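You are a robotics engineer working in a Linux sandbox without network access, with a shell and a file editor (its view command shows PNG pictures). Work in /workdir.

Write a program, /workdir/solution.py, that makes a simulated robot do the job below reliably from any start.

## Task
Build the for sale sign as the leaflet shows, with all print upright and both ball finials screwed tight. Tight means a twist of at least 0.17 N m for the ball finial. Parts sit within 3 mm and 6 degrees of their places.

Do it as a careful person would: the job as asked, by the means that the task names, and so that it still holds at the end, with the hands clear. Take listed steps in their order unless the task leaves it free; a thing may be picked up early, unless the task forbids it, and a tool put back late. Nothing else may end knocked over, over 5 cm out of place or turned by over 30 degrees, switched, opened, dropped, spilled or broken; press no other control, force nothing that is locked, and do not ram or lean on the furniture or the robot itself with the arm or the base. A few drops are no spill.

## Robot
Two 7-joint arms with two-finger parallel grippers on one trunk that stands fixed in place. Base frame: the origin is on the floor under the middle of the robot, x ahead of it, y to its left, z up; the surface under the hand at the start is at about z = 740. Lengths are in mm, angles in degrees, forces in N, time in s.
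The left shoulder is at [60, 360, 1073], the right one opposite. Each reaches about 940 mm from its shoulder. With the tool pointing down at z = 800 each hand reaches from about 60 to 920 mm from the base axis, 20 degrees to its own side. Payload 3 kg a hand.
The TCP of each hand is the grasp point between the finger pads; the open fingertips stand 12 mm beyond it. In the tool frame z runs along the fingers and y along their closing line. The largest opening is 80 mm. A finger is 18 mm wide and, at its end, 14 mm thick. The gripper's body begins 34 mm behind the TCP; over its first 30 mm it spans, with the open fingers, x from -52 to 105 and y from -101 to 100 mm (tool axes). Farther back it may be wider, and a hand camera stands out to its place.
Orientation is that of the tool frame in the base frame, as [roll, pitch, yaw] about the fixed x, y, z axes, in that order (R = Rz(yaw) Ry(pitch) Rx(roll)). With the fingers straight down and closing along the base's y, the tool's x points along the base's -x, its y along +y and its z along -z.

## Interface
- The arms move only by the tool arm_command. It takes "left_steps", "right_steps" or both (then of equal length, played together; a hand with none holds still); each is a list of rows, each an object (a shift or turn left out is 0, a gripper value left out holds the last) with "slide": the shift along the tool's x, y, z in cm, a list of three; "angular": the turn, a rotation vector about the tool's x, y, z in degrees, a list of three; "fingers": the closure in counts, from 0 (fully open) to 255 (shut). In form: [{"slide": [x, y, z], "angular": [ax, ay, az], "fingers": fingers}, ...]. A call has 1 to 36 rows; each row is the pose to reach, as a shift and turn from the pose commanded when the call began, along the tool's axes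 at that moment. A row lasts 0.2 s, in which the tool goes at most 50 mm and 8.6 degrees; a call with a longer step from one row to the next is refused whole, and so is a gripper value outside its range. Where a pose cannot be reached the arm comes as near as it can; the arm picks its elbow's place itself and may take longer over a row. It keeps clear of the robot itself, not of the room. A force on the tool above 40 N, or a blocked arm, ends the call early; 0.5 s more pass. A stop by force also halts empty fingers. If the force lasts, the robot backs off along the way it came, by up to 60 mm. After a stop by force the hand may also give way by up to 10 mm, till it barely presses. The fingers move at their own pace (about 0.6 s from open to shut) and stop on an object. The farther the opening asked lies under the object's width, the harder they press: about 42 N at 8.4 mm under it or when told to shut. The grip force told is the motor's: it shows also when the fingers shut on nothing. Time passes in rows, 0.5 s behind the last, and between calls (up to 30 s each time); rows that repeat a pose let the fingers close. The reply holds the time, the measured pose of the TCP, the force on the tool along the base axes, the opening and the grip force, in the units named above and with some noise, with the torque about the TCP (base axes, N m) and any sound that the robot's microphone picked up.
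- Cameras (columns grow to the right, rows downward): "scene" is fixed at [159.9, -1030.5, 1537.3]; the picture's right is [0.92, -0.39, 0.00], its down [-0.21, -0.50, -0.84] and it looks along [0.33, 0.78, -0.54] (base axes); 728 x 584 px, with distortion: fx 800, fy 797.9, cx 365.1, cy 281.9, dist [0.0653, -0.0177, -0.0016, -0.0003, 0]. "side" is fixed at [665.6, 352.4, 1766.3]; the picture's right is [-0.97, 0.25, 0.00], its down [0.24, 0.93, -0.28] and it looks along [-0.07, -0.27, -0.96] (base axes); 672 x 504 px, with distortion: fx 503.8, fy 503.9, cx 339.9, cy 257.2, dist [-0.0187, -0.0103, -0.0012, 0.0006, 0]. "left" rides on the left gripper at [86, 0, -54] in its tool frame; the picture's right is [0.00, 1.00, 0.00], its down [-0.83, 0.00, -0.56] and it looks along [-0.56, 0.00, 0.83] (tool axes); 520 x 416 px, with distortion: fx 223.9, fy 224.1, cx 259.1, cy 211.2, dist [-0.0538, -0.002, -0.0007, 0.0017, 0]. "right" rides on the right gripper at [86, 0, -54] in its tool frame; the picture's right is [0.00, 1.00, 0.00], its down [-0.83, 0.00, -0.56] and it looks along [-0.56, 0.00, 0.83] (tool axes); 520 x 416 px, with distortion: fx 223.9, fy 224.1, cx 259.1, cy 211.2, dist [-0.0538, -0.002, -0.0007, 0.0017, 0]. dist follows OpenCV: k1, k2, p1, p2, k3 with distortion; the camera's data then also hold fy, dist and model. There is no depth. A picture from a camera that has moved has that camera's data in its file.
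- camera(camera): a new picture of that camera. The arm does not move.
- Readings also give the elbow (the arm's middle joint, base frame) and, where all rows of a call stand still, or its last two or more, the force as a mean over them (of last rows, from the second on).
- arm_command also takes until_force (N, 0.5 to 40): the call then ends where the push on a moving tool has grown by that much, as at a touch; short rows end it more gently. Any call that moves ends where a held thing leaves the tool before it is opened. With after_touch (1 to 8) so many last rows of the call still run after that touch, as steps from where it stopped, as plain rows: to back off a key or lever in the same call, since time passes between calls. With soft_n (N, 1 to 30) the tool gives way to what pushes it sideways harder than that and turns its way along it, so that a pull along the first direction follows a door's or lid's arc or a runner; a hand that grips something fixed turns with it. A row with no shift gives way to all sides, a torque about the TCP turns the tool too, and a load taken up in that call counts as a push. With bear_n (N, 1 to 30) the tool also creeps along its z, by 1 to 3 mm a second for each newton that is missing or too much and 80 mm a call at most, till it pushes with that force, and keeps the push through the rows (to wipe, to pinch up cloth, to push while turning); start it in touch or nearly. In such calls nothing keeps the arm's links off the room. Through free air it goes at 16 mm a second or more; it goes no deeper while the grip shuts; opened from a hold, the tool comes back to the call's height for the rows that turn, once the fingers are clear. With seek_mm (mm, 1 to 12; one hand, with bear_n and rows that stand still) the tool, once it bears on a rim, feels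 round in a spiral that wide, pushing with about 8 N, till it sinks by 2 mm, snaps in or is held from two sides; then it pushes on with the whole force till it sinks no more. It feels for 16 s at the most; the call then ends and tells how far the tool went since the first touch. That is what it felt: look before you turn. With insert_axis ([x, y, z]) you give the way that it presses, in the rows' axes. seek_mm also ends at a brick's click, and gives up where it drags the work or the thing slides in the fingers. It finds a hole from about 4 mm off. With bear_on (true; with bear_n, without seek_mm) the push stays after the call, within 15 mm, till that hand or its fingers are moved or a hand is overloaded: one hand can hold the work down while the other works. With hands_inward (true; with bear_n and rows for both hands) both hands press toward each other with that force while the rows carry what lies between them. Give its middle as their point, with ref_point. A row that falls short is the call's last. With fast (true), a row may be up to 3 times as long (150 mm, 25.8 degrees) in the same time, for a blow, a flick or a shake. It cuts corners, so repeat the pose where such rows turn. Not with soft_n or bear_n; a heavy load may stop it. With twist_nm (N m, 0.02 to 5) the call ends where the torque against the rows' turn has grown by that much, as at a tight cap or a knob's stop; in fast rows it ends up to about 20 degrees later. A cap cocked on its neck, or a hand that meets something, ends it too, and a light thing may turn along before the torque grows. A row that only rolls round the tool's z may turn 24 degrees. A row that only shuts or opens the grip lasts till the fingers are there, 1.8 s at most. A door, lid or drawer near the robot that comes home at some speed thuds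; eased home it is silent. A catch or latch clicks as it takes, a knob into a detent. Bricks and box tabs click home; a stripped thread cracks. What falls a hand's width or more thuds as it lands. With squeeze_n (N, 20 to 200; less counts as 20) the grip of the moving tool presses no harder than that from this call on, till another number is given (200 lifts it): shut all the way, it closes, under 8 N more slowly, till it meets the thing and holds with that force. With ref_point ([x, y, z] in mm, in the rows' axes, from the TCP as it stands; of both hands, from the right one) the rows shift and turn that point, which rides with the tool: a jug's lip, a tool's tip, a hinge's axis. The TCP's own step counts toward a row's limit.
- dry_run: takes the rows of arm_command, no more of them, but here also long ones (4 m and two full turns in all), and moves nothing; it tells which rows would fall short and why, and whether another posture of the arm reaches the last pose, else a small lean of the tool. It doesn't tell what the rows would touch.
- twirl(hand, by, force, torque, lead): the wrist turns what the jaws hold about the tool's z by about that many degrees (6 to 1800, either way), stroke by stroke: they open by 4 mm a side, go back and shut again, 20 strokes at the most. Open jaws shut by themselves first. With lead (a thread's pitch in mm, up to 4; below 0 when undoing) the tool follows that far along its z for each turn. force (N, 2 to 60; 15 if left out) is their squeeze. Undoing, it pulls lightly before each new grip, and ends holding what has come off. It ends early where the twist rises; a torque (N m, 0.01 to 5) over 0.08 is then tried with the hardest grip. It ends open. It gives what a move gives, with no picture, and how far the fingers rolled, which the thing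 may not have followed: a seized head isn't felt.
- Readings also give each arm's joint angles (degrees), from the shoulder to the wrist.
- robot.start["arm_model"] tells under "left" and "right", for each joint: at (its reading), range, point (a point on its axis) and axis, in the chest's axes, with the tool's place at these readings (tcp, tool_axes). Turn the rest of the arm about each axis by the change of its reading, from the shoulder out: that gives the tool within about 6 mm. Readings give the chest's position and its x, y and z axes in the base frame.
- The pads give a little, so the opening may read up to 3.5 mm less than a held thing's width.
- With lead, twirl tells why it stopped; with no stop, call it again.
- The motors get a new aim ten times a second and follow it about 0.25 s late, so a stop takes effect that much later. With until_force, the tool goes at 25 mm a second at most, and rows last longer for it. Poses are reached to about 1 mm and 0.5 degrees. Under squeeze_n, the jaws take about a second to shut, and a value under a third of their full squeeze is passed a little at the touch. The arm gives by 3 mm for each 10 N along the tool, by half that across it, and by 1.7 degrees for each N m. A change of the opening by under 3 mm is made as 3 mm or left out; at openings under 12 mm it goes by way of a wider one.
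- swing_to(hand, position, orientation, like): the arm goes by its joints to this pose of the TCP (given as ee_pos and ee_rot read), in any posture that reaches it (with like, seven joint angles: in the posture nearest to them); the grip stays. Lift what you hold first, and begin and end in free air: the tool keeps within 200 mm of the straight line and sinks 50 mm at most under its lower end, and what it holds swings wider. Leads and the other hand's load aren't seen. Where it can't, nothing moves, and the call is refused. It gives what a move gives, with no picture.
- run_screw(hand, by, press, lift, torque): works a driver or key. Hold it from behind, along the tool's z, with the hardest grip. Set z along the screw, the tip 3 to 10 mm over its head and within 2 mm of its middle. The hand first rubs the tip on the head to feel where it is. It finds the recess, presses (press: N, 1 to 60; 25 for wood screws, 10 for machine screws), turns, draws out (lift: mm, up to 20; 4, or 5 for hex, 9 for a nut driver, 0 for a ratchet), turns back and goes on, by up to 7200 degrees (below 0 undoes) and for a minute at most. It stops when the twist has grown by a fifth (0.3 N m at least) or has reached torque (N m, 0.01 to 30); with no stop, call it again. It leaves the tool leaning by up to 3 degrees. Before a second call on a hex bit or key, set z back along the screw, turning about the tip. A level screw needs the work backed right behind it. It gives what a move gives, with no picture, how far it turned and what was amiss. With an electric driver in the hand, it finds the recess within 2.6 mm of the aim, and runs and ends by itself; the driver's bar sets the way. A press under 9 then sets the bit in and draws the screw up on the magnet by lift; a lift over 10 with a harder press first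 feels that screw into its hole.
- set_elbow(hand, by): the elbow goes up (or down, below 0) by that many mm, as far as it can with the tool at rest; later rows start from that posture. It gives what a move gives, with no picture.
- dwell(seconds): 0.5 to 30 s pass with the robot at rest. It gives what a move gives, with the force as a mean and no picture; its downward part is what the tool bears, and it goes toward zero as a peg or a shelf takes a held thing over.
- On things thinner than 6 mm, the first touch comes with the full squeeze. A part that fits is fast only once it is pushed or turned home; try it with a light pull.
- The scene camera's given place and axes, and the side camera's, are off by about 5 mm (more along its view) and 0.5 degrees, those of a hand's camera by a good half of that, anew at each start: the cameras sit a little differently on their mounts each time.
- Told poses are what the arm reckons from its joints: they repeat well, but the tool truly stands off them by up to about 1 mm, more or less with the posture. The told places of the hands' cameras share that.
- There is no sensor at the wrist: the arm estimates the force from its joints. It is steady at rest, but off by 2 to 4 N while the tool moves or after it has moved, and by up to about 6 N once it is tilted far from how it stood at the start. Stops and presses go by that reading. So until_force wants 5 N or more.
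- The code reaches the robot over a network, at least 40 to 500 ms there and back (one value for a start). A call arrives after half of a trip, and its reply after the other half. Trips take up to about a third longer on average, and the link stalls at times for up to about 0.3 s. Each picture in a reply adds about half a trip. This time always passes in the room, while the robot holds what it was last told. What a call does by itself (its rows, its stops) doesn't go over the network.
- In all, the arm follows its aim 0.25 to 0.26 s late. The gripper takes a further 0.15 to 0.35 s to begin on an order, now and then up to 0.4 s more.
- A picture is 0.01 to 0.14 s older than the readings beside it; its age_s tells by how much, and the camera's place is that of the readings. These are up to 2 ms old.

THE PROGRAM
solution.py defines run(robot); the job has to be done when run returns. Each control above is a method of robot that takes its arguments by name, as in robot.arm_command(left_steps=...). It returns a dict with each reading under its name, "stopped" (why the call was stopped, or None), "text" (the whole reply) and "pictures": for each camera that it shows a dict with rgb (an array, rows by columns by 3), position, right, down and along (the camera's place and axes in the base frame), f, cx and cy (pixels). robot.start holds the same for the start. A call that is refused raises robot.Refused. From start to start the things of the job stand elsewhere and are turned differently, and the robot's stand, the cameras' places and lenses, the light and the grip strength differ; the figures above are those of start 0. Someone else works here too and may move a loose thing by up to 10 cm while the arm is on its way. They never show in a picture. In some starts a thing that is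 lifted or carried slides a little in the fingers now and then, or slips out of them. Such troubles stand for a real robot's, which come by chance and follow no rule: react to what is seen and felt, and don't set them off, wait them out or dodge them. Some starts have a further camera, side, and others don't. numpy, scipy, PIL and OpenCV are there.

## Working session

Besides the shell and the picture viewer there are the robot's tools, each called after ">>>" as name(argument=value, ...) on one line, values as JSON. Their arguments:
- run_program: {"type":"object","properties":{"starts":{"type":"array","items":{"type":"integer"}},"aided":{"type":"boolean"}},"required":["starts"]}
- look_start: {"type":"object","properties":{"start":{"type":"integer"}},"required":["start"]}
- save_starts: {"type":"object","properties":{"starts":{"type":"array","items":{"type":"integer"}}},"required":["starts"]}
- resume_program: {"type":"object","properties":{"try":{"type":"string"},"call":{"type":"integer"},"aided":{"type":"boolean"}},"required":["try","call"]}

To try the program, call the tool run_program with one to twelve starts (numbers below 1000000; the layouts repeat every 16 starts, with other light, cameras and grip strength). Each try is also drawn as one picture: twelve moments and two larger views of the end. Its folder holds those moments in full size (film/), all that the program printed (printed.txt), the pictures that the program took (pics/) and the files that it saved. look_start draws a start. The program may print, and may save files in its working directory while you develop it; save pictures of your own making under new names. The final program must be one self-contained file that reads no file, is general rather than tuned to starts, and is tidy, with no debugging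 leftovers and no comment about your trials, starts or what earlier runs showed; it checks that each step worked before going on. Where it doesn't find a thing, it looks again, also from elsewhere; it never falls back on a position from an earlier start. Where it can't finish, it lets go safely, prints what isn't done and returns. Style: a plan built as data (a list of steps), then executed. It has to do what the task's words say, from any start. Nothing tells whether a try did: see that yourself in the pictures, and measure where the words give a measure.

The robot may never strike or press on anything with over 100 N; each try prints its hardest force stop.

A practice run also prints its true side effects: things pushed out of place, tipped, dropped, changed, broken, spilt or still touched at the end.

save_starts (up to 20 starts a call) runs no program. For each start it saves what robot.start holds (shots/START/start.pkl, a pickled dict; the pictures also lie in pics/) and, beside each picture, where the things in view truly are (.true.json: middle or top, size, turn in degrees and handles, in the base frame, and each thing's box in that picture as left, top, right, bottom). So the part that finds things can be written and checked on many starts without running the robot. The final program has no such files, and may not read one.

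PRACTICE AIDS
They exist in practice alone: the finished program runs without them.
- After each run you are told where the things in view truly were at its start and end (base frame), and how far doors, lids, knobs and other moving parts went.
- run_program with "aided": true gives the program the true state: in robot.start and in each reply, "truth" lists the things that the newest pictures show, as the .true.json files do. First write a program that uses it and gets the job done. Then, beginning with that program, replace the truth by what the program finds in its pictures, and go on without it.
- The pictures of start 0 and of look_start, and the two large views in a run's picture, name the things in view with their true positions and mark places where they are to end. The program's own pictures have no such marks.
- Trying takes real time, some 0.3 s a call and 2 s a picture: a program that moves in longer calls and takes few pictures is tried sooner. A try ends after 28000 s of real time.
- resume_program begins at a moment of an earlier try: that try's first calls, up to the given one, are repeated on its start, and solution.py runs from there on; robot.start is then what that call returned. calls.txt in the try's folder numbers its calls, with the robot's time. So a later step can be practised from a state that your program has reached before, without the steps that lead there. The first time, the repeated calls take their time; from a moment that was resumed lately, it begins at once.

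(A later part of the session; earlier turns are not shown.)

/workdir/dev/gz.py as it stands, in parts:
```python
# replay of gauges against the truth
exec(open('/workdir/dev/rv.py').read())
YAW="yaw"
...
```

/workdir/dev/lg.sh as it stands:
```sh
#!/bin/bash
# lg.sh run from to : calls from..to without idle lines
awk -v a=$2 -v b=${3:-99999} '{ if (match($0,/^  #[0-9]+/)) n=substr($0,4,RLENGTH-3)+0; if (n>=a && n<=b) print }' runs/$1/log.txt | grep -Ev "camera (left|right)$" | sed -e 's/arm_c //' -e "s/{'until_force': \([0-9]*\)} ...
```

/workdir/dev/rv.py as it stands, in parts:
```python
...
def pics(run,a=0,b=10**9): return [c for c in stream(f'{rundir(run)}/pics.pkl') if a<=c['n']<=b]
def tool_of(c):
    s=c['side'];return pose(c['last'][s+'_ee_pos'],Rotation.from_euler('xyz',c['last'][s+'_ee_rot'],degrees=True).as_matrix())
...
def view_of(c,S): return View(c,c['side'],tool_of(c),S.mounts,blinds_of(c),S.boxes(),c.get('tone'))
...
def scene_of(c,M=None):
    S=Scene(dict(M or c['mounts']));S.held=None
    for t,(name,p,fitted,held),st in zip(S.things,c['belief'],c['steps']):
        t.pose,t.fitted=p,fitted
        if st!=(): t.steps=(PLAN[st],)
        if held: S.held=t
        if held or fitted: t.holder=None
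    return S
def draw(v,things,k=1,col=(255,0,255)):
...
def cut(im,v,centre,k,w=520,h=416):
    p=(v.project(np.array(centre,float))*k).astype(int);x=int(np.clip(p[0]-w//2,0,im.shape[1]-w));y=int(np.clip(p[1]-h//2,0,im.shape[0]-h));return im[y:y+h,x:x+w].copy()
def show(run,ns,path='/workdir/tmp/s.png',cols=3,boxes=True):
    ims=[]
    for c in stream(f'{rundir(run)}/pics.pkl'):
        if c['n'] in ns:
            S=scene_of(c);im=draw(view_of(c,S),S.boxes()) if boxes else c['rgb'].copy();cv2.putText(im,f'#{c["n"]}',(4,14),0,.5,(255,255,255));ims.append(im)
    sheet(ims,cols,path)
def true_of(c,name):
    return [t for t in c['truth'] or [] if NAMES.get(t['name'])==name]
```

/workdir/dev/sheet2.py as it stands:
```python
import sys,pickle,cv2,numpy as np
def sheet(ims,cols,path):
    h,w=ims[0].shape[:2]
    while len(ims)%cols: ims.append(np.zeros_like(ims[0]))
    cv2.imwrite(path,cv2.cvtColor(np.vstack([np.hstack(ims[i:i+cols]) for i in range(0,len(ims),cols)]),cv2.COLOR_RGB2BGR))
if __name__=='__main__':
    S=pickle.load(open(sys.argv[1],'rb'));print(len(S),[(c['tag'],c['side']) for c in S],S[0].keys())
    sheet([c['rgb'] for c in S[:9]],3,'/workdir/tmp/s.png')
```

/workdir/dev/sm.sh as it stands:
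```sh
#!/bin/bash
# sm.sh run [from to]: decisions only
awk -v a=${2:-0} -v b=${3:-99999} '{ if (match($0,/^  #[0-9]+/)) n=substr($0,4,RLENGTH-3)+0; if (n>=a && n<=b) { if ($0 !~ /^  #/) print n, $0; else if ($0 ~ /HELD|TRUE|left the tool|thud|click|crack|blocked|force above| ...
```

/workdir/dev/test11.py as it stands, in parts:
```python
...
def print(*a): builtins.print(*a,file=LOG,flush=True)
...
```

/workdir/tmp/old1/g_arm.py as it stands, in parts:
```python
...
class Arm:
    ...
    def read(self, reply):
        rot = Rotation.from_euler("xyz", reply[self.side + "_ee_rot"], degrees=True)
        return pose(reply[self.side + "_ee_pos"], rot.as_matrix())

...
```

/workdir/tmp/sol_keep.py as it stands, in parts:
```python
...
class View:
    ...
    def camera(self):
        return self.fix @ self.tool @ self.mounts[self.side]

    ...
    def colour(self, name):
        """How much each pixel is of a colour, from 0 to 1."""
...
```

>>> resume_program(try="runs/018_start78", call=340, aided=true)

```text
start 78: the program ran to its end; ended at 1230 s after 32 calls; force stops 0; side effects: none; picture: runs/023_start78/film.png
truly, at the start (base frame, mm): sign base middle [685.0, -123.0, 827.0], turned -93.0 degrees; phone strip middle [672.0, 209.0, 762.0], turned -117.0 degrees; for sale panel middle [726.0, 182.0, 792.0], turned -117.0 degrees; open house plate middle [619.0, 237.0, 765.0], turned -117.0 degrees; green feature tile middle [538.0, 210.0, 769.0], turned -117.0 degrees; teal feature tile middle [593.0, 317.0, 769.0], turned -117.0 degrees; orange feature tile middle [565.0, 264.0, 769.0], turned -117.0 degrees; grooved post middle [770.0, -330.0, 816.0], turned -90.0 degrees; grooved post middle [770.0, -450.0, 816.0],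 turned -90.0 degrees; top rail middle [460.0, -95.0, 747.0], turned 150.0 degrees; card holder middle [574.0, -357.0, 757.0], turned -90.0 degrees; business card pack middle [451.0, -404.0, 765.0], turned 174.0 degrees; desk pen middle [770.0, -390.0, 806.0], turned -90.0 degrees; ball finial middle [485.0, -320.0, 752.0], turned -142.0 degrees; ball finial middle [876.0, -354.0, 752.0], turned -20.0 degrees; post holder middle [770.0, -390.0, 754.0], turned -90.0 degrees
truly, at the end (base frame, mm): sign base middle [685.0, -126.0, 827.0], turned -93.0 degrees; phone strip middle [725.0, -128.0, 780.0], turned -93.0 degrees; for sale panel middle [726.0, -128.0, 842.0], turned -93.0 degrees; open house plate middle [619.0, 237.0, 765.0], turned -117.0 degrees; green feature tile middle [538.0, 210.0, 769.0], turned -117.0 degrees; teal feature tile middle [593.0, 317.0, 769.0], turned -117.0 degrees; orange feature tile middle [565.0, 264.0, 769.0], turned -117.0 degrees; grooved post middle [731.0, -41.0, 822.0], turned -93.0 degrees; grooved post middle [720.0, -216.0, 822.0], turned -94.0 degrees; top rail middle [726.0, -128.0, 896.0], turned 87.0 degrees; card holder middle [574.0, -357.0, 757.0], turned -90.0 degrees; business card pack middle [451.0, -404.0, 765.0], turned 174.0 degrees; desk pen middle [770.0, -390.0, 806.0], turned -90.0 degrees; ball finial middle [485.0, -320.0, 752.0], turned -142.0 degrees; ball finial middle [720.0, -216.0, 922.0], turned 132.0 degrees; post holder middle [770.0, -390.0, 754.0], turned -90.0 degrees
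-212.7, 917.9]
right_ee_rot: [180.0, -0.2, -63.1]
right_wrist_force: [1.8, -0.9, -0.4]
right_mean force: [1.78, -0.92, -0.46]
right_ft_torque: [0.1, -0.01, -0.01]
right_opening: 37.1
right_gripper_force: 0.1
right_joint angles: [-5.2, 33.6, 20.8, 96.2, -14.5, 52.8, -95.7]
right_elbow: [300.8, -352.9, 1292.9]
chest position: [-0.0, 0.1, 1073.0]
chest axes: [[1.0, 0.0, 0.0], [0.0, 1.0, 0.0], [0.0, 0.0, 1.0]]
fingers rolled: 440.0
strokes: 9
stopped: the twist at the wrist rose to the torque asked for
20 0.1 ['fingers rolled: 0.0', 'strokes: 2', 'stopped: the twist at the wrist rose to the torque asked for'] [721.4, -213.0, 917.9] [134.0]
20 0.14 ['fingers rolled: 0.0', 'strokes: 2', 'stopped: the twist at the wrist rose to the torque asked for'] [721.5, -213.2, 918.0] [134.0]
20 0.18 ['fingers rolled: 23.0', 'strokes: 2', 'stopped: the twist at the wrist rose to the torque asked for'] [721.6, -212.9, 918.1] [135.0]
20 0.22 ['fingers rolled: 120.0', 'strokes: 3'] [721.0, -212.9, 918.0] [134.0]
20 0.26 ['fingers rolled: 120.0', 'strokes: 3'] [721.4, -213.6, 918.0] [134.0]
20 0.3 ['fingers rolled: 120.0', 'strokes: 3'] [721.4, -214.0, 918.3] [134.0]
20 0.35 ['fingers rolled: 120.0', 'strokes: 3'] [721.5, -214.0, 918.3] [133.0]
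20 0.4 ['fingers rolled: 120.0', 'strokes: 2'] [721.2, -215.6, 918.2] [133.0]
60 0.1 ['fingers rolled: 2.0', 'strokes: 2', 'stopped: the twist at the wrist rose to the torque asked for'] [721.4, -215.8, 918.5] [133.0]
60 0.14 ['fingers rolled: 28.0', 'strokes: 2', 'stopped: the twist at the wrist rose to the torque asked for'] [720.9, -216.1, 918.5] [133.0]
60 0.18 ['fingers rolled: 1.0', 'strokes: 2', 'stopped: the twist at the wrist rose to the torque asked for'] [721.0, -215.7, 918.4] [133.0]
60 0.22 ['fingers rolled: 22.0', 'strokes: 2', 'stopped: the twist at the wrist rose to the torque asked for'] [720.6, -215.8, 918.3] [133.0]
60 0.26 ['fingers rolled: 120.0', 'strokes: 2'] [720.4, -215.7, 918.6] [133.0]
60 0.3 ['fingers rolled: 120.0', 'strokes: 2'] [720.3, -216.2, 919.4] [132.0]
60 0.35 ['fingers rolled: 120.0', 'strokes: 2'] [720.2, -216.0, 919.8] [132.0]
60 0.4 ['fingers rolled: 120.0', 'strokes: 2'] [720.1, -216.5, 919.8] [132.0]
: [-0.01, 0.07, 0.06]
right_opening: 36.0
right_gripper_force: 0.0
right_joint angles: [23.9, 32.1, -13.5, 96.8, 9.3, 52.1, 100.9]
right_elbow: [283.1, -282.0, 1298.0]
chest position: [-0.0, 0.1, 1073.0]
chest axes: [[1.0, 0.0, 0.0], [0.0, 1.0, 0.0], [0.0, 0.0, 1.0]]
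fingers rolled: 120.0
strokes: 2
```

```bash
cd /workdir; grep twirl runs/018_start75/log.txt | cut -c1-30,130-260 | head -4; cat > solution.py <<'E'
import numpy as np
def run(robot):
    st=robot.start
    side=min(('left','right'),key=lambda s:st[s+'_ee_pos'][2])
    def yaw():
        r=robot.camera(camera=side)
        return [t['yaw'] for t in r['truth'] if 'finial' in t['name'] and t['centre'][2]>900]
    print(yaw())
    def tw(**k):
        r=robot.twirl(hand=side,**k)
        print(k,[l[:40] for l in r['text'].split('\n') if l.startswith(('fingers','strokes','stopped')) or 'sound' in l or 'crack' in l],yaw())
    for tq in (0.3,0.35,0.4,0.5,0.6): tw(by=120,force=60,torque=tq)
    tw(by=-90,force=60)
    for tq in (0.1,0.14,0.18,0.22,0.26,0.3): tw(by=160,force=20,torque=tq)
E
```

```text
  #417 909s twirl r n0 [642.7,ingers rolled: 1080.0 | strokes: 7
  #418 973s twirl r n0 [642.8,ingers rolled: 900.0 | strokes: 6
  #419 1049s twirl r n0 [642.8fingers rolled: 578.0 | strokes: 8 | stopped: the twist at the wrist rose to the torque asked for
  #476 1218s twirl r n0 [632.2ingers rolled: 1070.0 | strokes: 7
```

>>> resume_program(try="runs/018_start75", call=419, aided=true)

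```text
start 75: the program ran to its end; ended at 1265 s after 25 calls; force stops 0; side effects: none; picture: runs/024_start75/film.png
truly, at the start (base frame, mm): sign base middle [597.0, -120.0, 827.0], turned -87.0 degrees; phone strip middle [561.0, 186.0, 762.0], turned -101.0 degrees; for sale panel middle [620.0, 175.0, 792.0], turned -101.0 degrees; open house plate middle [502.0, 198.0, 765.0], turned -101.0 degrees; green feature tile middle [432.0, 150.0, 769.0], turned -101.0 degrees; teal feature tile middle [455.0, 268.0, 769.0], turned -101.0 degrees; orange feature tile middle [444.0, 209.0, 769.0], turned -101.0 degrees; grooved post middle [753.0, -319.0, 816.0], turned -81.0 degrees; grooved post middle [771.0, -437.0, 816.0], turned -81.0 degrees; top rail middle [408.0, -373.0, 747.0], turned 3.0 degrees; card holder middle [582.0, -471.0, 757.0], turned -72.0 degrees; business card pack middle [726.0, -162.0, 765.0], turned -122.0 degrees; desk pen middle [762.0, -378.0, 806.0], turned -81.0 degrees; ball finial middle [441.0, -166.0, 752.0], turned 52.0 degrees; ball finial middle [460.0, -285.0, 752.0], turned -134.0 degrees; slotted panel holder middle [532.0, 192.0, 750.0], turned -101.0 degrees
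truly, at the end (base frame, mm): sign base middle [597.0, -120.0, 827.0], turned -87.0 degrees; phone strip middle [637.0, -118.0, 780.0], turned -87.0 degrees; for sale panel middle [636.0, -118.0, 842.0], turned -87.0 degrees; open house plate middle [503.0, 198.0, 765.0], turned -101.0 degrees; green feature tile middle [432.0, 150.0, 769.0], turned -101.0 degrees; teal feature tile middle [455.0, 268.0, 769.0], turned -101.0 degrees; orange feature tile middle [444.0, 209.0, 769.0], turned -101.0 degrees; grooved post middle [632.0, -30.0, 822.0], turned -87.0 degrees; grooved post middle [641.0, -206.0, 822.0], turned -87.0 degrees; top rail middle [636.0, -118.0, 896.0], turned 93.0 degrees; card holder middle [582.0, -471.0, 757.0], turned -72.0 degrees; business card pack middle [400.0, 0.0, 765.0], turned 45.0 degrees; desk pen middle [762.0, -378.0, 806.0], turned -81.0 degrees; ball finial middle [641.0, -206.0, 922.0], turned -59.0 degrees; ball finial middle [460.0, -285.0, 752.0], turned -134.0 degrees; post holder middle [762.0, -378.0, 754.0], turned -81.0 degrees
[-54.0]
{'by': 120, 'force': 60, 'torque': 0.3} ['fingers rolled: 63.0', 'strokes: 3', 'stopped: the twist at the wrist rose to '] [-57.0]
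{'by': 120, 'force': 60, 'torque': 0.35} ['fingers rolled: 120.0', 'strokes: 2'] [-57.0]
{'by': 120, 'force': 60, 'torque': 0.4} ['fingers rolled: 120.0', 'strokes: 2'] [-57.0]
{'by': 120, 'force': 60, 'torque': 0.5} ['fingers rolled: 120.0', 'strokes: 3'] [-59.0]
{'by': 120, 'force': 60, 'torque': 0.6} ['fingers rolled: 120.0', 'strokes: 2'] [-59.0]
{'by': -90, 'force': 60} ['fingers rolled: -31.0', 'strokes: 2', 'stopped: it turns too hard, or the strok'] [-59.0]
{'by': 160, 'force': 20, 'torque': 0.1} ['fingers rolled: 0.0', 'strokes: 2', 'stopped: the twist at the wrist rose to '] [-59.0]
{'by': 160, 'force': 20, 'torque': 0.14} ['fingers rolled: 0.0', 'strokes: 2', 'stopped: the twist at the wrist rose to '] [-58.0]
{'by': 160, 'force': 20, 'torque': 0.18} ['fingers rolled: 0.0', 'strokes: 2', 'stopped: the twist at the wrist rose to '] [-59.0]
{'by': 160, 'force': 20, 'torque': 0.22} ['fingers rolled: 160.0', 'strokes: 2'] [-59.0]
{'by': 160, 'force': 20, 'torque': 0.26} ['fingers rolled: 160.0', 'strokes: 3'] [-59.0]
{'by': 160, 'force': 20, 'torque': 0.3} ['fingers rolled: 160.0', 'strokes: 2'] [-59.0]
```

```bash
cd /workdir; cat > solution.py <<'E'
import numpy as np
def run(robot):
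    st=robot.start
    side=min(('left','right'),key=lambda s:st[s+'_ee_pos'][2])
    def yaw():
        r=robot.camera(camera=side)
        return [t['yaw'] for t in r['truth'] if 'finial' in t['name'] and t['centre'][2]>900]
    def cmd(rows,**k):
        r=robot.arm_command(**{side+'_steps':rows},**k);return r
    def stroke(step,total,**k):
        cmd([{'fingers':255}])
        n=round(total/step)
        r=cmd([{'angular':[0,0,step*i]} for i in range(1,n+1)],**k)
        t=r[side+'_ft_torque'][2]
        cmd([{'fingers':130}]);cmd([{'angular':[0,0,-step*n*i/5]} for i in range(1,6)])
        return yaw(),r['stopped'],[l for l in r['text'].split('\n') if 'sound' in l]
    print(yaw())
    cmd([{'fingers':255}]);out=[]
    for i in range(36):
        r=cmd([{'angular':[0,0,2]}]);out.append((r[side+'_opening'],r[side+'_ft_torque'][2]))
    print(out)
    cmd([{'fingers':130}]);cmd([{'angular':[0,0,-72*i/5]} for i in range(1,6)])
    for step,k in ((6,{}),(6,{}),(23,{}),(23,{}),(23,{}),(25,{'fast':True}),(25,{'fast':True})):
        print(step,stroke(step,95,**k))
    try:
        for _ in range(3): print(50,stroke(50,100,fast=True))
    except robot.Refused as e: print(e)
E
```

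```text
(no output)
```

>>> resume_program(try="runs/018_start78", call=340, aided=true)

```text
start 78: the program ran to its end; ended at 993 s after 77 calls; force stops 0; side effects: sg finial1 is still touched; picture: runs/025_start78/film.png
truly, at the start (base frame, mm): sign base middle [685.0, -123.0, 827.0], turned -93.0 degrees; phone strip middle [672.0, 209.0, 762.0], turned -117.0 degrees; for sale panel middle [726.0, 182.0, 792.0], turned -117.0 degrees; open house plate middle [619.0, 237.0, 765.0], turned -117.0 degrees; green feature tile middle [538.0, 210.0, 769.0], turned -117.0 degrees; teal feature tile middle [593.0, 317.0, 769.0], turned -117.0 degrees; orange feature tile middle [565.0, 264.0, 769.0], turned -117.0 degrees; grooved post middle [770.0, -330.0, 816.0], turned -90.0 degrees; grooved post middle [770.0, -450.0, 816.0], turned -90.0 degrees; top rail middle [460.0, -95.0, 747.0], turned 150.0 degrees; card holder middle [574.0, -357.0, 757.0], turned -90.0 degrees; business card pack middle [451.0, -404.0, 765.0], turned 174.0 degrees; desk pen middle [770.0, -390.0, 806.0], turned -90.0 degrees; ball finial middle [485.0, -320.0, 752.0], turned -142.0 degrees; ball finial middle [876.0, -354.0, 752.0], turned -20.0 degrees; post holder middle [770.0, -390.0, 754.0], turned -90.0 degrees
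truly, at the end (base frame, mm): sign base middle [685.0, -124.0, 827.0], turned -93.0 degrees; phone strip middle [725.0, -126.0, 780.0], turned -93.0 degrees; for sale panel middle [725.0, -125.0, 842.0], turned -93.0 degrees; open house plate middle [619.0, 237.0, 765.0], turned -117.0 degrees; green feature tile middle [538.0, 210.0, 769.0], turned -117.0 degrees; teal feature tile middle [593.0, 317.0, 769.0], turned -117.0 degrees; orange feature tile middle [565.0, 264.0, 769.0], turned -117.0 degrees; grooved post middle [730.0, -38.0, 822.0], turned -93.0 degrees; grooved post middle [721.0, -214.0, 822.0], turned -93.0 degrees; top rail middle [726.0, -126.0, 896.0], turned 87.0 degrees; card holder middle [574.0, -357.0, 757.0], turned -90.0 degrees; business card pack middle [451.0, -404.0, 765.0], turned 174.0 degrees; desk pen middle [770.0, -390.0, 806.0], turned -90.0 degrees; ball finial middle [485.0, -320.0, 752.0], turned -142.0 degrees; ball finial middle [721.0, -214.0, 922.0], turned 131.0 degrees; post holder middle [770.0, -390.0, 754.0], turned -90.0 degrees
[134.0]
[(23.5, 0.23), (23.5, 0.13), (23.5, 0.14), (23.5, 0.04), (23.5, 0.16), (23.5, 0.19), (23.5, 0.05), (23.5, -0.03), (23.5, 0.03), (23.5, -0.04), (23.5, -0.1), (23.5, 0.11), (23.1, 0.09), (23.1, 0.13), (23.1, -0.03), (23.5, 0.22), (23.5, 0.02), (23.5, 0.18), (23.5, 0.16), (23.5, 0.12), (23.5, -0.01), (23.5, 0.06), (23.5, 0.09), (23.5, 0.13), (23.5, 0.2), (23.5, -0.02), (23.1, 0.05), (23.1, 0.02), (23.1, 0.2), (23.5, 0.17), (23.5, 0.22), (23.5, 0.18), (23.5, 0.2), (23.5, 0.23), (23.5, 0.12), (23.5, 0.12)]
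6 ([134.0], None, [])
6 ([134.0], None, [])
23 ([132.0], None, [])
23 ([132.0], None, [])
23 ([132.0], None, [])
25 ([131.0], None, [])
25 ([131.0], None, [])
row 1 steps farther than a row can; nothing moved
```

```bash
cd /workdir; cp tmp/sol_keep.py solution.py; W=200 dev/lg.sh 018_start76 594 608 | grep -Ev "swing|lookout|anchor"; X='poke|anchor|lookout|sink|gauge|HELD|follow' dev/sm.sh 018_start76 606 935 | grep -v "^[0-9]* seated" | cut -c1-150;  W=200 dev/lg.sh 018_start75 643 656 | grep -Ev "swing|lookout|anchor"
```

```text
 identify holder 0.38 [(np.float64(0.41), np.float64(0.41)), (np.float64(0.53), np.float64(0.36))]
 print [0, -1, -1, 0, 0]
TAKE holder right 43 w 34.0 [10. 17. 17.] z [-0. -1. 0.] tilt 33
 #595 1570s r n6 [416, 109, 1100.3] F [0, -0, -0.8] o 79.7 
 #597 1572s r n1 [393, 68, 1100.2] F [0, 0, -0.6] o 79.7 {'f': 80} 
 #598 camera right TRUE holder [-2.5 2.4 0.1] dtilt -123 dyaw 1
 #599 1574s r n3 [393, 68, 988.7] F [0, 0, 0.1] o 79.7 
 #600 1581s r n5 [394, 100, 821.5] F [0, -0, 0.0] o 79.7 u14 
 sighted [-0. 0.8] 0.0 s 0.46 0.87 rival 0.46
 #602 1583s r n1 [394, 100, 821.6] F [0, -0, -0.1] o 57.6 {'f': 58} 
 #603 1585s r n1 [393, 79, 788.0] F [1, 0, -0.7] o 57.6 u14 
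 #604 1588s r n7 [393, 70, 774.0] F [0, 1, 0.7] o 57.6 u8 @7: TOUCH
 #605 1589s r n1 [393, 70, 774.0] F [0, 0, 0.3] o 49.6 {'f': 50} 
 #606 1591s r n2 [394, 92, 807.7] F [0, -0, -0.6] o 49.6 u20 
TROUBLE the fingers have missed the holder
 #607 1594s r n8 [393, 92, 1099.2] F [1, 0, -0.7] o 49.6 
606 TROUBLE the fingers have missed the holder
635 traces holder [(([402.4, 65.7, 759.4]), 0.24), (([402.3, 65.5, 759.5]), 0.23), (([409.5, 64. , 789. ]), 0.06), (([242. , 584.5, 782.2]), 0.02), ((
647 identify holder 0.38 [((0.4), (0.34)), ((0.58), (0.39))]
647 print [0, -1, -1, 0, 0]
647 AWKWARD []
647 TAKE holder right 38 w 34.0 [0. -11. 17.] z [0. 1. 0.] tilt 21
 #651 camera right TRUE holder [-1.2 0.9 1.6] dtilt -111 dyaw 0
654 sighted [-0. 0.5] 0.2 s 0.43 0.76 rival 0.41
660 TROUBLE the fingers have missed the holder
689 traces holder [(([402.3, 59.8, 759.8]), 0.22), (([402.2, 59.9, 759.6]), 0.22), (([403.5, 59.8, 760. ]), 0.2), (([260.1, 599.2, 780.6]), 0.02), (([
701 identify holder 0.36 [((0.43), (0.28)), ((0.52), (0.29))]
701 print [0, -1, -1, 0, 0]
701 AWKWARD []
701 TAKE holder right 40 w 34.0 [0. -17. 17.] z [0. 1. 0.] tilt 28
 #705 camera right TRUE holder [-1.8 0.6 1.5] dtilt -117 dyaw 1
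708 sighted [0. 1.9] 2.3 s 0.46 0.9 rival 0.46
714 TROUBLE the fingers have missed the holder
743 traces holder [(([402.1, 50.8, 760.8]), 0.22), (([403. , 50.9, 760.3]), 0.22), (([403.5, 50.9, 760.2]), 0.21), (([241.7, 589.5, 779.5]), 0.02), ((
755 identify holder 0.36 [((0.48), (0.25)), ((0.44), (0.44))]
755 print [-4, 0, 0, -4, -4]
755 AWKWARD []
755 TAKE holder right 40 w 34.0 [0. -17. 17.] z [0. 1. 0.] tilt 31
 #759 camera right TRUE holder [0.5 2.6 0.5] dtilt -121 dyaw -0
762 sighted [0. -0.7] 1.2 s 0.46 0.52 rival 0.47
768 TROUBLE the fingers have missed the holder
797 traces holder [(([402.3, 47.9, 761.2]), 0.21), (([402.9, 47.9, 761.1]), 0.21), (([403.5, 47.6, 760.9]), 0.19), (([243.2, 582. , 788.4]), 0.01), ((
809 identify holder 0.33 [((0.69), (0.38)), ((0.54), (0.4))]
809 print [0, -4, -4, 0, 0]
809 AWKWARD []
809 TAKE holder right 38 w 34.0 [10. -14. 17.] z [-0.1 1. 0. ] tilt 24
 #813 camera right TRUE holder [-0.3 0.5 0.7] dtilt -113 dyaw -0
816 sighted [0. -3.3] -1.2 s 0.38 0.47 rival 0.37
822 TROUBLE the fingers have missed the holder
851 traces holder [(([401.7, 44.5, 777.4]), 0.23), (([403.7, 47.3, 761. ]), 0.22), (([403.5, 47.2, 761.2]), 0.2), (([255.1, 571.7, 792.2]), 0.01), (([
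863 identify holder 0.38 [((0.69), (0.41)), ((0.46), (0.22))]
863 print [50, 0, 0, 50, 50]
863 AWKWARD []
865 TAKE holder left 7 w 24.0 [-48.5 0. 29. ] z [0.5 0. -0.9] tilt 35
 #868 camera left TRUE holder [-0. 5.4 0.2] dtilt -18 dyaw 0
871 sighted [0. 0.7] -0.1 s 0.73 0.5 rival 0.73
877 MOVE ('seat', 1, 30, None)
 #897 camera right TRUE holder [0. 0.5 0. ] dtilt -0 dyaw 0
 #900 2260s l n8 [499.5, -50.0, 1066.1] F [0.3, 0.6, 0.2] o 37.7 left hand out of reach, approached as far as the arm can: row 8 (row 8: the arm would
912 TAKE pack right 12 w 15.0 [39.5 0. 46. ] z [-0.7 0. -0.7] tilt 45
919 sighted [0. -0.1] -0.1 s 0.92 1.0 rival 0.92
925 MOVE ('seat', 8, 45, None)
925 REFUSED swing_to it found no way there; nothing moved
926 REFUSED swing_to it found no way there; nothing moved
927 REFUSED swing_to it found no way there; nothing moved
928 REFUSED swing_to it found no way there; nothing moved
929 REFUSED swing_to it found no way there; nothing moved
929 REFUSED swing_to it found no way there; nothing moved
929 HITCH the right arm cannot swing to its place
929 MOVE ('seat', 18, 45, None)
929 REFUSED swing_to it found no way there; nothing moved
929 REFUSED swing_to it found no way there; nothing moved
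931 REFUSED swing_to it found no way there; nothing moved
 #643 1740s r n8 [549, 5, 1099.9] F [-2, 1, -0.4] o 20.1 
 #645 1745s r n1 [570, -427, 1100.0] F [-0, 0, -0.4] o 79.9 {'f': 80} 
 #647 1746s r n3 [569, -428, 983.1] F [-2, -0, -0.2] o 79.9 
 #648 1753s r n4 [569, -427, 828.7] F [-2, -0, 0.2] o 79.9 u14 
 #649 camera right TRUE holder [ 38.4 -24. 0. ] dtilt 0 dyaw -1
 sighted [ 0. -1.3] 0.3 s 0.3 0.7 rival 0.28
 #650 1755s r n1 [569, -427, 828.6] F [-2, -0, 0.3] o 47.9 {'f': 48} 
 #651 1757s r n2 [570, -427, 788.7] F [-0, 0, 1.2] o 47.9 u14 
 #652 1759s r n7 [570, -427, 769.0] F [-2, -1, 0.9] o 47.9 u8 
 #653 1760s r n1 [570, -427, 769.0] F [-2, -1, 1.2] o 0.0 {'f': 0} 
 #654 1762s r n1 [570, -427, 769.0] F [-2, -1, 1.1] o 39.9 {'f': 40} 
 #655 1764s r n2 [570, -427, 809.1] F [-2, 0, -1.5] o 39.9 u20 
TROUBLE the fingers have missed the holder
 #656 1766s r n9 [570, -427, 1100.4] F [-0, 1, -2.3] o 39.9 
```

```bash
cd /workdir; X='poke|anchor|lookout|sink|gauge|HELD|follow' dev/sm.sh 018_start76 540 596 | cut -c1-150; cat > /tmp/h1.py <<'E'
exec(open('/workdir/dev/rv.py').read())
ims=[]
for c in pics('018_start76',580,700):
    t=true_of(c,'holder')
    if t and np.linalg.norm(tool_of(c)[:3,3]-t[0]['centre'])<260:
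        S=scene_of(c);v=view_of(c,S);k=2;ctr=t[0]['centre']
        a=cut(draw(v,[],k),v,ctr,k,330,330);m=cv2.resize((v.colour('grey')*255).astype(np.uint8),None,fx=k,fy=k);b=cut(np.dstack([m]*3),v,ctr,k,330,330)
        ims.append(np.vstack([a,b]));print(c['n'],t[0])
sheet(ims[:6],6,'/workdir/tmp/s.png')
E
python3 /tmp/h1.py
```

```text
553 seated green tile [-0.5 -0.2 -0.1] 0.2 s 0.95 1.0 near 0.91 0.91
555 TAKE holder right 30 w 24.0 [0. 0. 29.] z [-0.1 0. -1. ] tilt 8
561 sighted [0. 0.2] -0.1 s 0.75 0.76 rival 0.75
567 MOVE ('table', 30, 8, None)
594 identify holder 0.38 [((0.41), (0.41)), ((0.53), (0.36))]
594 print [0, -1, -1, 0, 0]
594 TAKE holder right 43 w 34.0 [10. 17. 17.] z [-0. -1. 0.] tilt 33
586 {'name': 'card holder', 'centre': [401.0, 61.0, 757.0], 'size': [99.0, 24.0, 34.0], 'yaw': -180.0, 'tilt': 0, 'foot_top_z': [740.0, 774.0]}
590 {'name': 'card holder', 'centre': [401.0, 61.0, 757.0], 'size': [99.0, 24.0, 34.0], 'yaw': -180.0, 'tilt': 0, 'foot_top_z': [740.0, 774.0]}
594 {'name': 'card holder', 'centre': [401.0, 61.0, 757.0], 'size': [99.0, 24.0, 34.0], 'yaw': -180.0, 'tilt': 0, 'foot_top_z': [740.0, 774.0]}
601 {'name': 'card holder', 'centre': [401.0, 61.0, 757.0], 'size': [99.0, 24.0, 34.0], 'yaw': -180.0, 'tilt': 0, 'foot_top_z': [740.0, 774.0]}
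639 {'name': 'card holder', 'centre': [401.0, 61.0, 757.0], 'size': [99.0, 24.0, 34.0], 'yaw': -180.0, 'tilt': 0, 'foot_top_z': [740.0, 774.0]}
643 {'name': 'card holder', 'centre': [401.0, 61.0, 757.0], 'size': [99.0, 24.0, 34.0], 'yaw': -180.0, 'tilt': 0, 'foot_top_z': [740.0, 774.0]}
647 {'name': 'card holder', 'centre': [401.0, 61.0, 757.0], 'size': [99.0, 24.0, 34.0], 'yaw': -180.0, 'tilt': 0, 'foot_top_z': [740.0, 774.0]}
654 {'name': 'card holder', 'centre': [401.0, 61.0, 757.0], 'size': [99.0, 24.0, 34.0], 'yaw': -180.0, 'tilt': 0, 'foot_top_z': [740.0, 774.0]}
693 {'name': 'card holder', 'centre': [400.0, 55.0, 757.0], 'size': [99.0, 24.0, 34.0], 'yaw': 180.0, 'tilt': 0, 'foot_top_z': [740.0, 774.0]}
697 {'name': 'card holder', 'centre': [400.0, 55.0, 757.0], 'size': [99.0, 24.0, 34.0], 'yaw': 180.0, 'tilt': 0, 'foot_top_z': [740.0, 774.0]}
```

View /workdir/tmp/s.png

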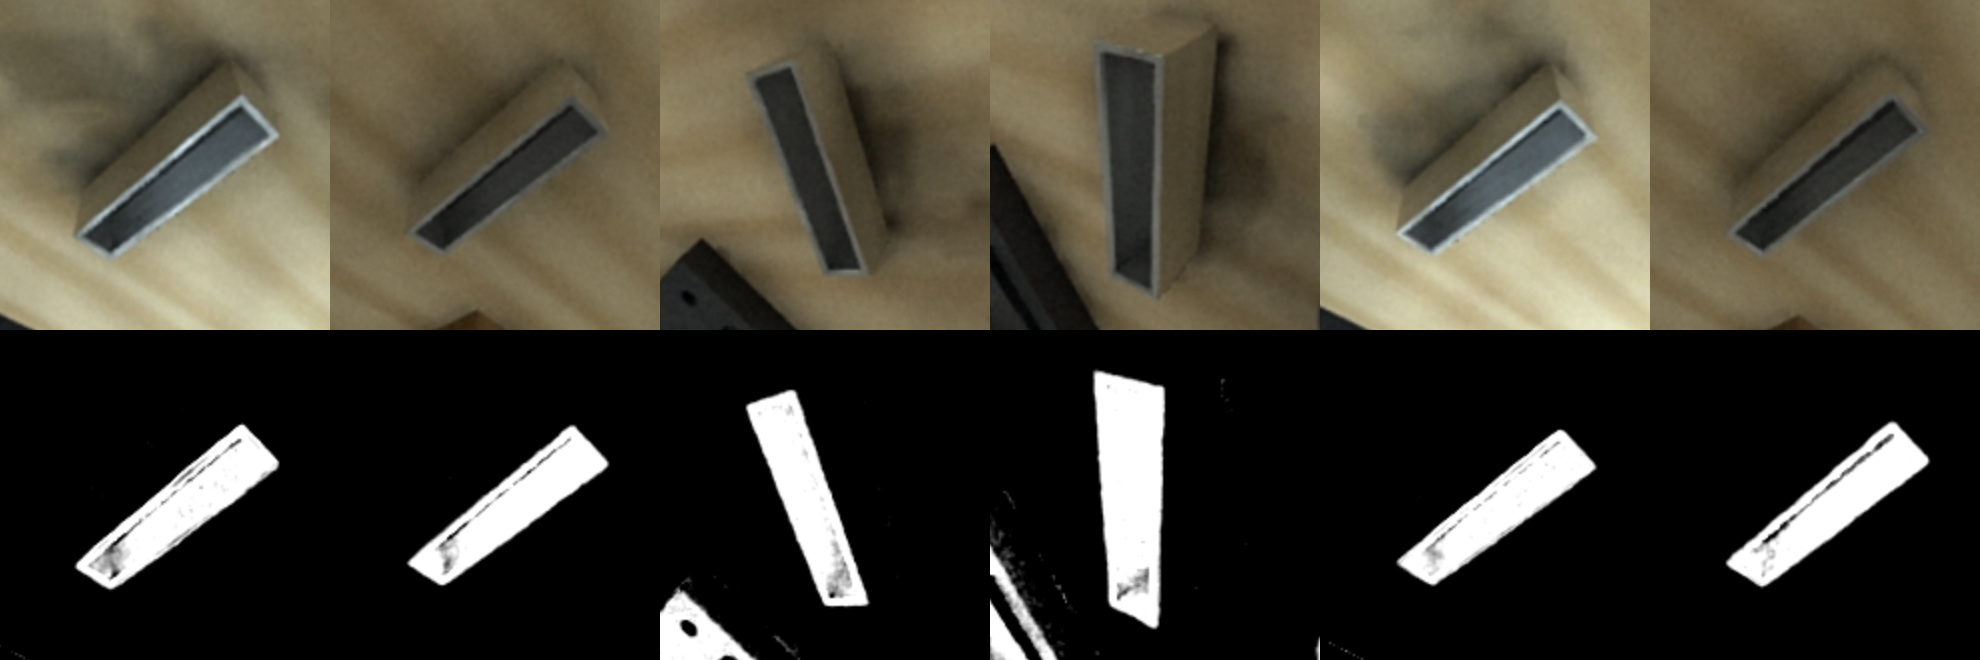

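```bash
cd /workdir; W=200 dev/lg.sh 018_start76 920 950 | grep -Ev "lookout|anchor|camera" | head -42; echo; W=200 dev/lg.sh 018_start72 812 862 | grep -Ev "lookout|anchor|swing"
```

```text
 #920 2309s r n1 [607, -373, 845.9] F [0, -1, 1.5] o 39.1 {'f': 39} 
 #921 2311s r n2 [608, -373, 806.2] F [1, -1, 0.8] o 39.1 u14 
 #922 2313s r n7 [607, -373, 786.2] F [0, -1, 0.5] o 39.1 u8 
 #923 2314s r n1 [607, -373, 786.2] F [0, -1, 0.4] o 15.0 {'f': 0} 
 #924 2316s r n1 [608, -373, 811.1] F [2, -0, -0.8] o 15.0 u15 
 #925 2318s r n8 [607, -373, 1100.1] F [1, -1, -0.1] o 15.0 
MOVE ('seat', 8, 45, None)
 REFUSED swing_to it found no way there; nothing moved
 #926 2322s swing r n0 [757, -366, 1319.5] F [1, 0, -1.4] o 15.0 
 REFUSED swing_to it found no way there; nothing moved
 #927 2324s swing r n0 [687, -138, 1332.2] F [0, -1, -0.5] o 15.0 
 REFUSED swing_to it found no way there; nothing moved
 #928 2329s swing r n0 [470, -360, 1099.7] F [2, -1, 0.5] o 15.0 
 REFUSED swing_to it found no way there; nothing moved
 #929 2332s swing r n0 [624, -234, 1244.7] F [0, -1, -0.1] o 15.0 
 REFUSED swing_to it found no way there; nothing moved
 REFUSED swing_to it found no way there; nothing moved
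HITCH the right arm cannot swing to its place
MOVE ('seat', 18, 45, None)
 REFUSED swing_to it found no way there; nothing moved
 REFUSED swing_to it found no way there; nothing moved
 #930 2334s swing r n0 [619, -158, 1233.6] F [0, -2, -0.4] o 15.0 
 #931 2335s swing r n0 [595, -94, 1199.0] F [1, -3, -0.7] o 15.0 
 REFUSED swing_to it found no way there; nothing moved
 #932 2337s swing r n0 [556, -53, 1152.3] F [0, -1, 0.4] o 15.0 
 #933 2338s swing r n0 [507, -46, 1099.6] F [2, -2, -0.1] o 15.0 
 #934 2339s r n2 [507, -46, 1024.8] F [1, -2, 0.8] o 15.0 
 #935 2347s r n5 [507, -46, 849.9] F [1, -2, 1.0] o 15.0 u10 
 #936 2350s l n1 [330, 599, 1100.1] F [1, -1, 2.2] o 79.9 {'f': 80} 
 #937 2352s swing l n0 [573, 70, 1099.8] F [0, 2, 0.5] o 79.9 
 #938 2355s l n10 [573, 70, 871.7] F [-0, 1, 1.6] o 79.9 
 gauge [0.2 0.1 1. ] [ 0.1 -0.2 0.1] s 0.9 0.96 0.92
 #941 2358s r n1 [506, -45, 843.6] F [1, -3, 0.3] o 15.0 u14 
 gauge [ 0.2 -0. -0.2] [-0.1 -0.3 -0.1] s 0.92 0.95 0.93
 #944 2363s r n5 [506, -46, 838.9] F [0, -2, 0.7] o 15.0 u8 
 #945 2364s r n6 [506, -46, 839.2] F [1, -3, 0.4] o 15.0 u8 
 #946 2366s r n6 [505, -46, 839.0] F [0, -2, 1.9] o 15.0 u8 
 #947 2369s r n7 [506, -46, 831.6] F [0, -3, 1.4] o 15.0 u5 
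 gauge [-0.7 0.1 0.4] [-0.1 0.1 -0.1] s 0.86 0.99 0.93
 poke [0. 0.] 0.0 foot [ 0. -0. -5.4] -5.1
 #950 2372s r n1 [504, -46, 816.7] F [0, -2, 1.1] o 15.0 u7 

 #812 2278s l n1 [566, -245, 768.9] F [-1, -0, 1.1] o 23.9 {'f': 0} 
 #813 2280s l n1 [566, -244, 793.8] F [-1, -1, -1.9] o 23.9 u15 
 #814 2282s l n8 [566, -244, 1099.4] F [0, -0, -2.8] o 23.9 
MOVE ('seat', 2, 38, None)
 #816 2286s l n3 [649, -35, 1009.2] F [0, 0, 0.9] o 23.9 
 #817 2295s l n6 [649, -35, 807.0] F [-0, 2, 1.3] o 23.9 u10 
 #821 2305s r n3 [693, 7, 1036.2] F [0, 2, 0.2] o 80.0 
 #822 camera right HELD holder tool[ 0.5 -0.4 1.1] dz -1.1 dtilt 0 dyaw -0.3
 #823 camera left HELD holder tool[-0.3 0.5 1.2] dz -1.1 dtilt 0 dyaw -0.3
 gauge [-1.2 -0.3 2.4] [-0.2 1.6 0.2] s 0.74 0.6 0.54
 #824 2308s l n1 [650, -35, 803.2] F [0, 1, 1.1] o 23.9 u14 
 #825 camera right HELD holder tool[ 0.1 -0.2 -1.2] dz 1.2 dtilt 2 dyaw 0.6
 #826 camera left HELD holder tool[ 0.9 -0.1 -0.9] dz 1.2 dtilt 2 dyaw 0.6
 gauge [ 0.3 -0. -0.3] [ 0. -0.1 0. ] s 0.74 0.62 0.53
 #827 2312s l n5 [650, -35, 798.0] F [0, 1, 1.5] o 23.9 u8 
 #828 2314s l n7 [650, -34, 790.3] F [-1, 1, 1.4] o 23.9 u5 
 #829 camera right HELD holder tool[-0.3 0.3 -1. ] dz 0.9 dtilt 2 dyaw 0.6
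 #830 camera left HELD holder tool[ 0.2 -0.3 -1. ] dz 0.9 dtilt 2 dyaw 0.6
 gauge [ 2. -1.7 -4.8] [ 0.1 75. -0. ] s 0.46 0.96 0.57
HITCH the holder has slid between the fingers
MOVE ('table', 33, 39, None)
 #831 2320s r n3 [693, 7, 1100.1] F [0, 2, -0.2] o 80.0 
 #833 2326s l n1 [651, -35, 815.2] F [-0, 0, -0.1] o 23.9 u15 
 #834 2328s l n8 [640, -28, 1100.1] F [-0, 0, -1.3] o 23.9 
 #836 2334s l n3 [453, 33, 1008.0] F [-1, 0, 1.0] o 23.9 
 #837 2342s l n6 [454, 33, 838.2] F [0, 0, 1.4] o 23.9 u10 @6: TOUCH
 #838 2343s l n1 [454, 33, 863.5] F [-0, 1, -0.2] o 23.9 
 #840 2348s r n7 [431, -180, 945.5] F [2, 0, -0.8] o 80.0 
 #841 camera right HELD holder tool[42.7 14.7 42.9] dz -34.8 dtilt 78 dyaw 1.0
 #842 camera left HELD holder tool[-18.1 2.4 59.6] dz -34.8 dtilt 78 dyaw 1.0
 gauge [-4. 1.8 -2.3] [ 0.1 -78.8 0.2] s 0.6 0.5 0.39
HITCH the holder has slid between the fingers
MOVE ('seat', 1, 40, None)
 #843 2352s r n5 [430, -180, 1099.8] F [2, 1, -1.1] o 80.0 
 #845 2356s l n1 [453, 34, 888.3] F [0, 1, -0.5] o 23.9 u15 
 #846 2358s l n7 [453, 33, 1102.3] F [0, -0, 0.3] o 23.9 
 #848 2364s l n3 [650, -35, 1009.4] F [-0, 0, 0.2] o 23.9 
 #849 2373s l n6 [650, -35, 807.6] F [0, 1, 1.7] o 23.9 u10 
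 #852 2382s r n3 [694, 7, 1035.6] F [-0, 1, -0.5] o 80.0 
 #853 camera right HELD holder tool[-0.1 -0.5 -0.9] dz 0.8 dtilt 1 dyaw 0.5
 #854 camera left HELD holder tool[ 0.9 -0.3 -0.4] dz 0.8 dtilt 1 dyaw 0.5
 gauge [-1.3 -0.2 0.4] [ 0. 2.6 -0.2] s 0.75 0.71 0.65
 #855 2385s l n1 [650, -35, 801.7] F [0, 1, 1.3] o 23.9 u14 
 #856 camera right HELD holder tool[ 0.3 -0.7 0.2] dz -0.1 dtilt 2 dyaw 0.4
 #857 camera left HELD holder tool[0.5 0.1 0.6] dz -0.1 dtilt 2 dyaw 0.4
 gauge [0.5 0. 0.6] [-0. -0.5 -0. ] s 0.77 0.68 0.64
 #858 2389s l n5 [651, -35, 796.8] F [0, 0, 1.5] o 23.9 u8 
 #859 2391s l n6 [650, -35, 797.0] F [-0, 0, 0.6] o 23.9 u8 
 #860 2393s l n6 [650, -35, 798.3] F [-0, 0, 0.4] o 23.9 u8 
 #861 2395s l n7 [650, -35, 789.4] F [-0, 0, 1.2] o 23.9 u5 
 #862 camera right HELD holder tool[-0.6 -0.2 -0.4] dz 0.3 dtilt 1 dyaw -0.1
```

```bash
cd /workdir; grep -n -i "force above\|above 40\|exceed" runs/018_start72/log.txt | cut -c1-330; grep -h "stopped" runs/018_start7*/log.txt | grep -v "TOUCH\|twirl" | cut -c1-330 | head; W=170 dev/lg.sh 018_start73 622 640 | grep -Ev "lookout|anchor|swing"; X='anchor|lookout' dev/sm.sh 018_start78 600 690 | cut -c1-120
```

```text
  #870 2410s arm_c l n8 [640.6, -33.4, 1047.2] F [-1.3, 0.3, -0.1] o 38.1  stopped in row 8 (left hand): the force on the tool passed its limit at 46 N (the readings are from after the stop) (hand on the other arm); the commanded pose is now the measured one
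  #231 474s arm_c l n9 [405.1, -171.4, 994.9] F [-1.1, 0.3, 0.9] o 0.0  heard: thud | stopped in row 7 (left hand): the held thing left the tool; the commanded pose is now the measured one
  #126 328s arm_c l n36 [665.2, -30.0, 900.1] F [0.6, -1.2, 0.2] o 0.0  stopped in row 22 (left hand): the held thing left the tool; the commanded pose is now the measured one
  #126 328s arm_c r n36 [670.9, -209.2, 903.3] F [1.8, -4.4, -11.2] o 7.4  stopped in row 22 (left hand): the held thing left the tool; the commanded pose is now the measured one
  #155 399s arm_c l n36 [627.6, -32.5, 900.2] F [-0.3, -0.3, 0.2] o 0.0  stopped in row 28 (left hand): the held thing left the tool; the commanded pose is now the measured one
  #155 399s arm_c r n36 [620.7, -212.4, 895.7] F [1.0, 1.2, 0.0] o 7.4  stopped in row 28 (left hand): the held thing left the tool; the commanded pose is now the measured one
  #800 2374s arm_c r n6 [490.6, -419.8, 896.4] F [-0.8, 0.7, 1.0] o 0.0 {'until_force': 10} heard: thud | stopped in row 4 (right hand): the held thing left the tool; the commanded pose is now the measured one
  #403 821s arm_c r n2 [645.4, -207.6, 923.4] F [-1.8, 3.1, 1.1] o 23.4 {'bear_n': 8, 'seek_mm': 2.5} the right tool went since the first touch: [0.0, 0.0, 0.0] | stopped in row 2 (right hand): it sank and bears again, or is held from two sides; the commanded pose is now the measured one
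 #622 2348s r n1 [490, 138, 838.7] F [-0, 0, 0.1] o 29.7 {'f': 30} 
 #623 2350s r n2 [490, 138, 799.3] F [-1, 0, 1.6] o 29.7 u14 
 #624 2352s r n7 [490, 138, 778.5] F [0, -0, 1.4] o 29.7 u8 
 #625 2354s r n1 [490, 138, 778.5] F [0, 0, 1.3] o 6.0 {'f': 0} 
 #626 2362s r n6 [490, 138, 987.0] F [-1, 0, -0.4] o 5.5 u15 
 #627 2364s r n4 [490, 138, 1100.4] F [-1, 0, 0.7] o 5.5 
MOVE ('seat', 0, 15, None)
 #629 2368s r n3 [579, 41, 1011.6] F [-1, -0, 0.5] o 5.5 
 #630 2376s r n6 [579, 41, 810.3] F [-0, -1, 1.0] o 5.5 u10 
 #631 2378s l n1 [330, 599, 1100.1] F [-1, 0, 2.1] o 79.9 {'f': 80} 
 #633 2386s l n9 [661, 178, 884.9] F [-1, -0, 4.7] o 79.9 
 #634 camera left HELD green tile tool[ 4.7 -7.2 6.6] dz -10.8 dtilt -0 dyaw 0.5
 #635 camera right HELD green tile tool[-2.4 0.5 10.5] dz -10.8 dtilt -0 dyaw 0.5
 gauge [-2.1 0.2 10.4] [-0.1 1.5 -0.1] s 0.89 0.97 0.81
HITCH the green tile has slid between the fingers
MOVE ('seat', 0, 14, None)
 #636 2390s l n7 [661, 178, 1099.5] F [-3, -1, 3.6] o 79.9 
 #638 2396s r n1 [579, 41, 835.5] F [-0, -0, 0.9] o 5.5 u15 
 #639 2398s r n8 [579, 40, 1100.2] F [-0, -0, -0.6] o 5.5 
 #600 camera right HELD teal tile tool[-0.2 -0.3 -0.1] dz -0.1 dtilt 1 dyaw -0.4
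 #601 camera left HELD teal tile tool[0.2 -0.2 0.3] dz -0.1 dtilt 1 dyaw -0.4
601 gauge [0.2 0.1 -0.1] [0.1 -0.3 -0.1] s 0.95 0.99 0.87
601 poke [0. 0.] 0.0 foot [-0.9 0.1 -4.9] -4.8
602 sink left 0.2 height 0.0
607 seated teal tile [-0.3 0. -0.1] 0.1 s 0.95 1.0 near 0.96 0.96
608 TAKE green tile left 1 w 6.0 [11. 0. 36.] z [-0.1 0. -1. ] tilt 8
615 sighted [0. -0.1] 0.0 s 0.93 0.78 rival 0.93
621 MOVE ('seat', 0, 8, None)
 #627 camera right HELD green tile tool[-0. -0.1 -0.7] dz 0.2 dtilt -0 dyaw 0.5
 #628 camera left HELD green tile tool[-0.6 -0.1 -0.2] dz 0.2 dtilt -0 dyaw 0.5
628 gauge [-0.7 0.1 -1.2] [0.1 1.8 -0.1] s 0.95 0.96 0.59
 #630 camera right HELD green tile tool[0.1 -0.8 0.3] dz -0.8 dtilt 2 dyaw 0.3
 #631 camera left HELD green tile tool[0.1 -0.3 0.8] dz -0.8 dtilt 2 dyaw 0.3
631 gauge [0. 0.1 0.9] [-0.2 -1. 0. ] s 0.94 0.9 0.57
 #636 camera right HELD green tile tool[-0. -0.2 -0.1] dz -0.2 dtilt 1 dyaw 0.3
 #637 camera left HELD green tile tool[-0.2 -0.1 0.2] dz -0.2 dtilt 1 dyaw 0.3
637 gauge [-2.5 -0.1 -0.5] [0.1 1.5 -0.1] s 0.81 0.87 0.6
637 poke [0. 0.] 0.0 foot [-1.8 -0.2 -0.3] 0.2
 #643 camera right HELD green tile tool[0.2 -0.1 1.9] dz -0.9 dtilt 2 dyaw -0.3
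 #644 camera left HELD green tile tool[1.8 0.2 0.6] dz -0.9 dtilt 2 dyaw -0.3
644 gauge [2.5 0.2 0. ] [0.2 -0.5 -0.2] s 0.94 0.95 0.57
644 poke [0. 0.] 0.0 foot [2. -0.1 -0.4] -0.2
 #650 camera right HELD green tile tool[0.3 -0.6 -0.2] dz -0.4 dtilt 2 dyaw -0.3
 #651 camera left HELD green tile tool[-0.2 -0.5 0.4] dz -0.4 dtilt 2 dyaw -0.3
651 gauge [-2.8 -0. 0.3] [-0. 0.8 -0. ] s 0.85 0.9 0.57
651 poke [0. 0.7] 0.0 foot [-2.4 0.1 -0.6] -0.3
 #657 camera right HELD green tile tool[0.7 0.2 2.9] dz -1.0 dtilt 2 dyaw -0.4
 #658 camera left HELD green tile tool[3. 0.1 0.5] dz -1.0 dtilt 2 dyaw -0.4
658 gauge [3.3 0.1 0.2] [0. -2.5 -0. ] s 0.92 0.97 0.65
658 poke [0. -0.7] 0.0 foot [1.6 -1.1 0.8] 1.7
 #664 camera right HELD green tile tool[0.2 -0.9 -0.3] dz -0.6 dtilt -0 dyaw -0.4
 #665 camera left HELD green tile tool[-0.4 -0.5 0.6] dz -0.6 dtilt -0 dyaw -0.4
665 gauge [-0.6 -0.1 0.3] [-0.1 0.6 0.2] s 0.93 0.97 0.63
665 poke [0.7 0. ] 0.0 foot [0.8 0.2 -1.7] -1.4
 #671 camera right HELD green tile tool[0.1 -0.1 0.8] dz -0.4 dtilt 1 dyaw -0.6
 #672 camera left HELD green tile tool[0.7 0. 0.3] dz -0.4 dtilt 1 dyaw -0.6
672 gauge [-0.4 -0.1 0.3] [-0.1 -1.9 0. ] s 0.84 0.93 0.68
672 poke [-0.7 0. ] 0.0 foot [-2.6 -0.2 -0.4] 0.3
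 #678 camera right HELD green tile tool[0.6 -0.3 0.8] dz -0.5 dtilt 1 dyaw -0.4
 #679 camera left HELD green tile tool[0.9 -0.5 0.4] dz -0.5 dtilt 1 dyaw -0.4
679 gauge [-1.1 0.2 1.5] [0.1 -0.3 -0.4] s 0.86 0.97 0.63
679 poke [0. 0.] 1.8 foot [-1.8 -0.1 -1.8] -1.6
 #685 camera right HELD green tile tool[1.1 1.6 2. ] dz 0.7 dtilt 2 dyaw -0.5
 #686 camera left HELD green tile tool[2.6 -0.2 -0.9] dz 0.7 dtilt 2 dyaw -0.5
686 gauge [2. -0. -1.3] [0. 1. -0.] s 0.94 1.0 0.67
686 poke [0. 0.] -1.8 foot [2.7 -0.2 -0.8] -0.4
```

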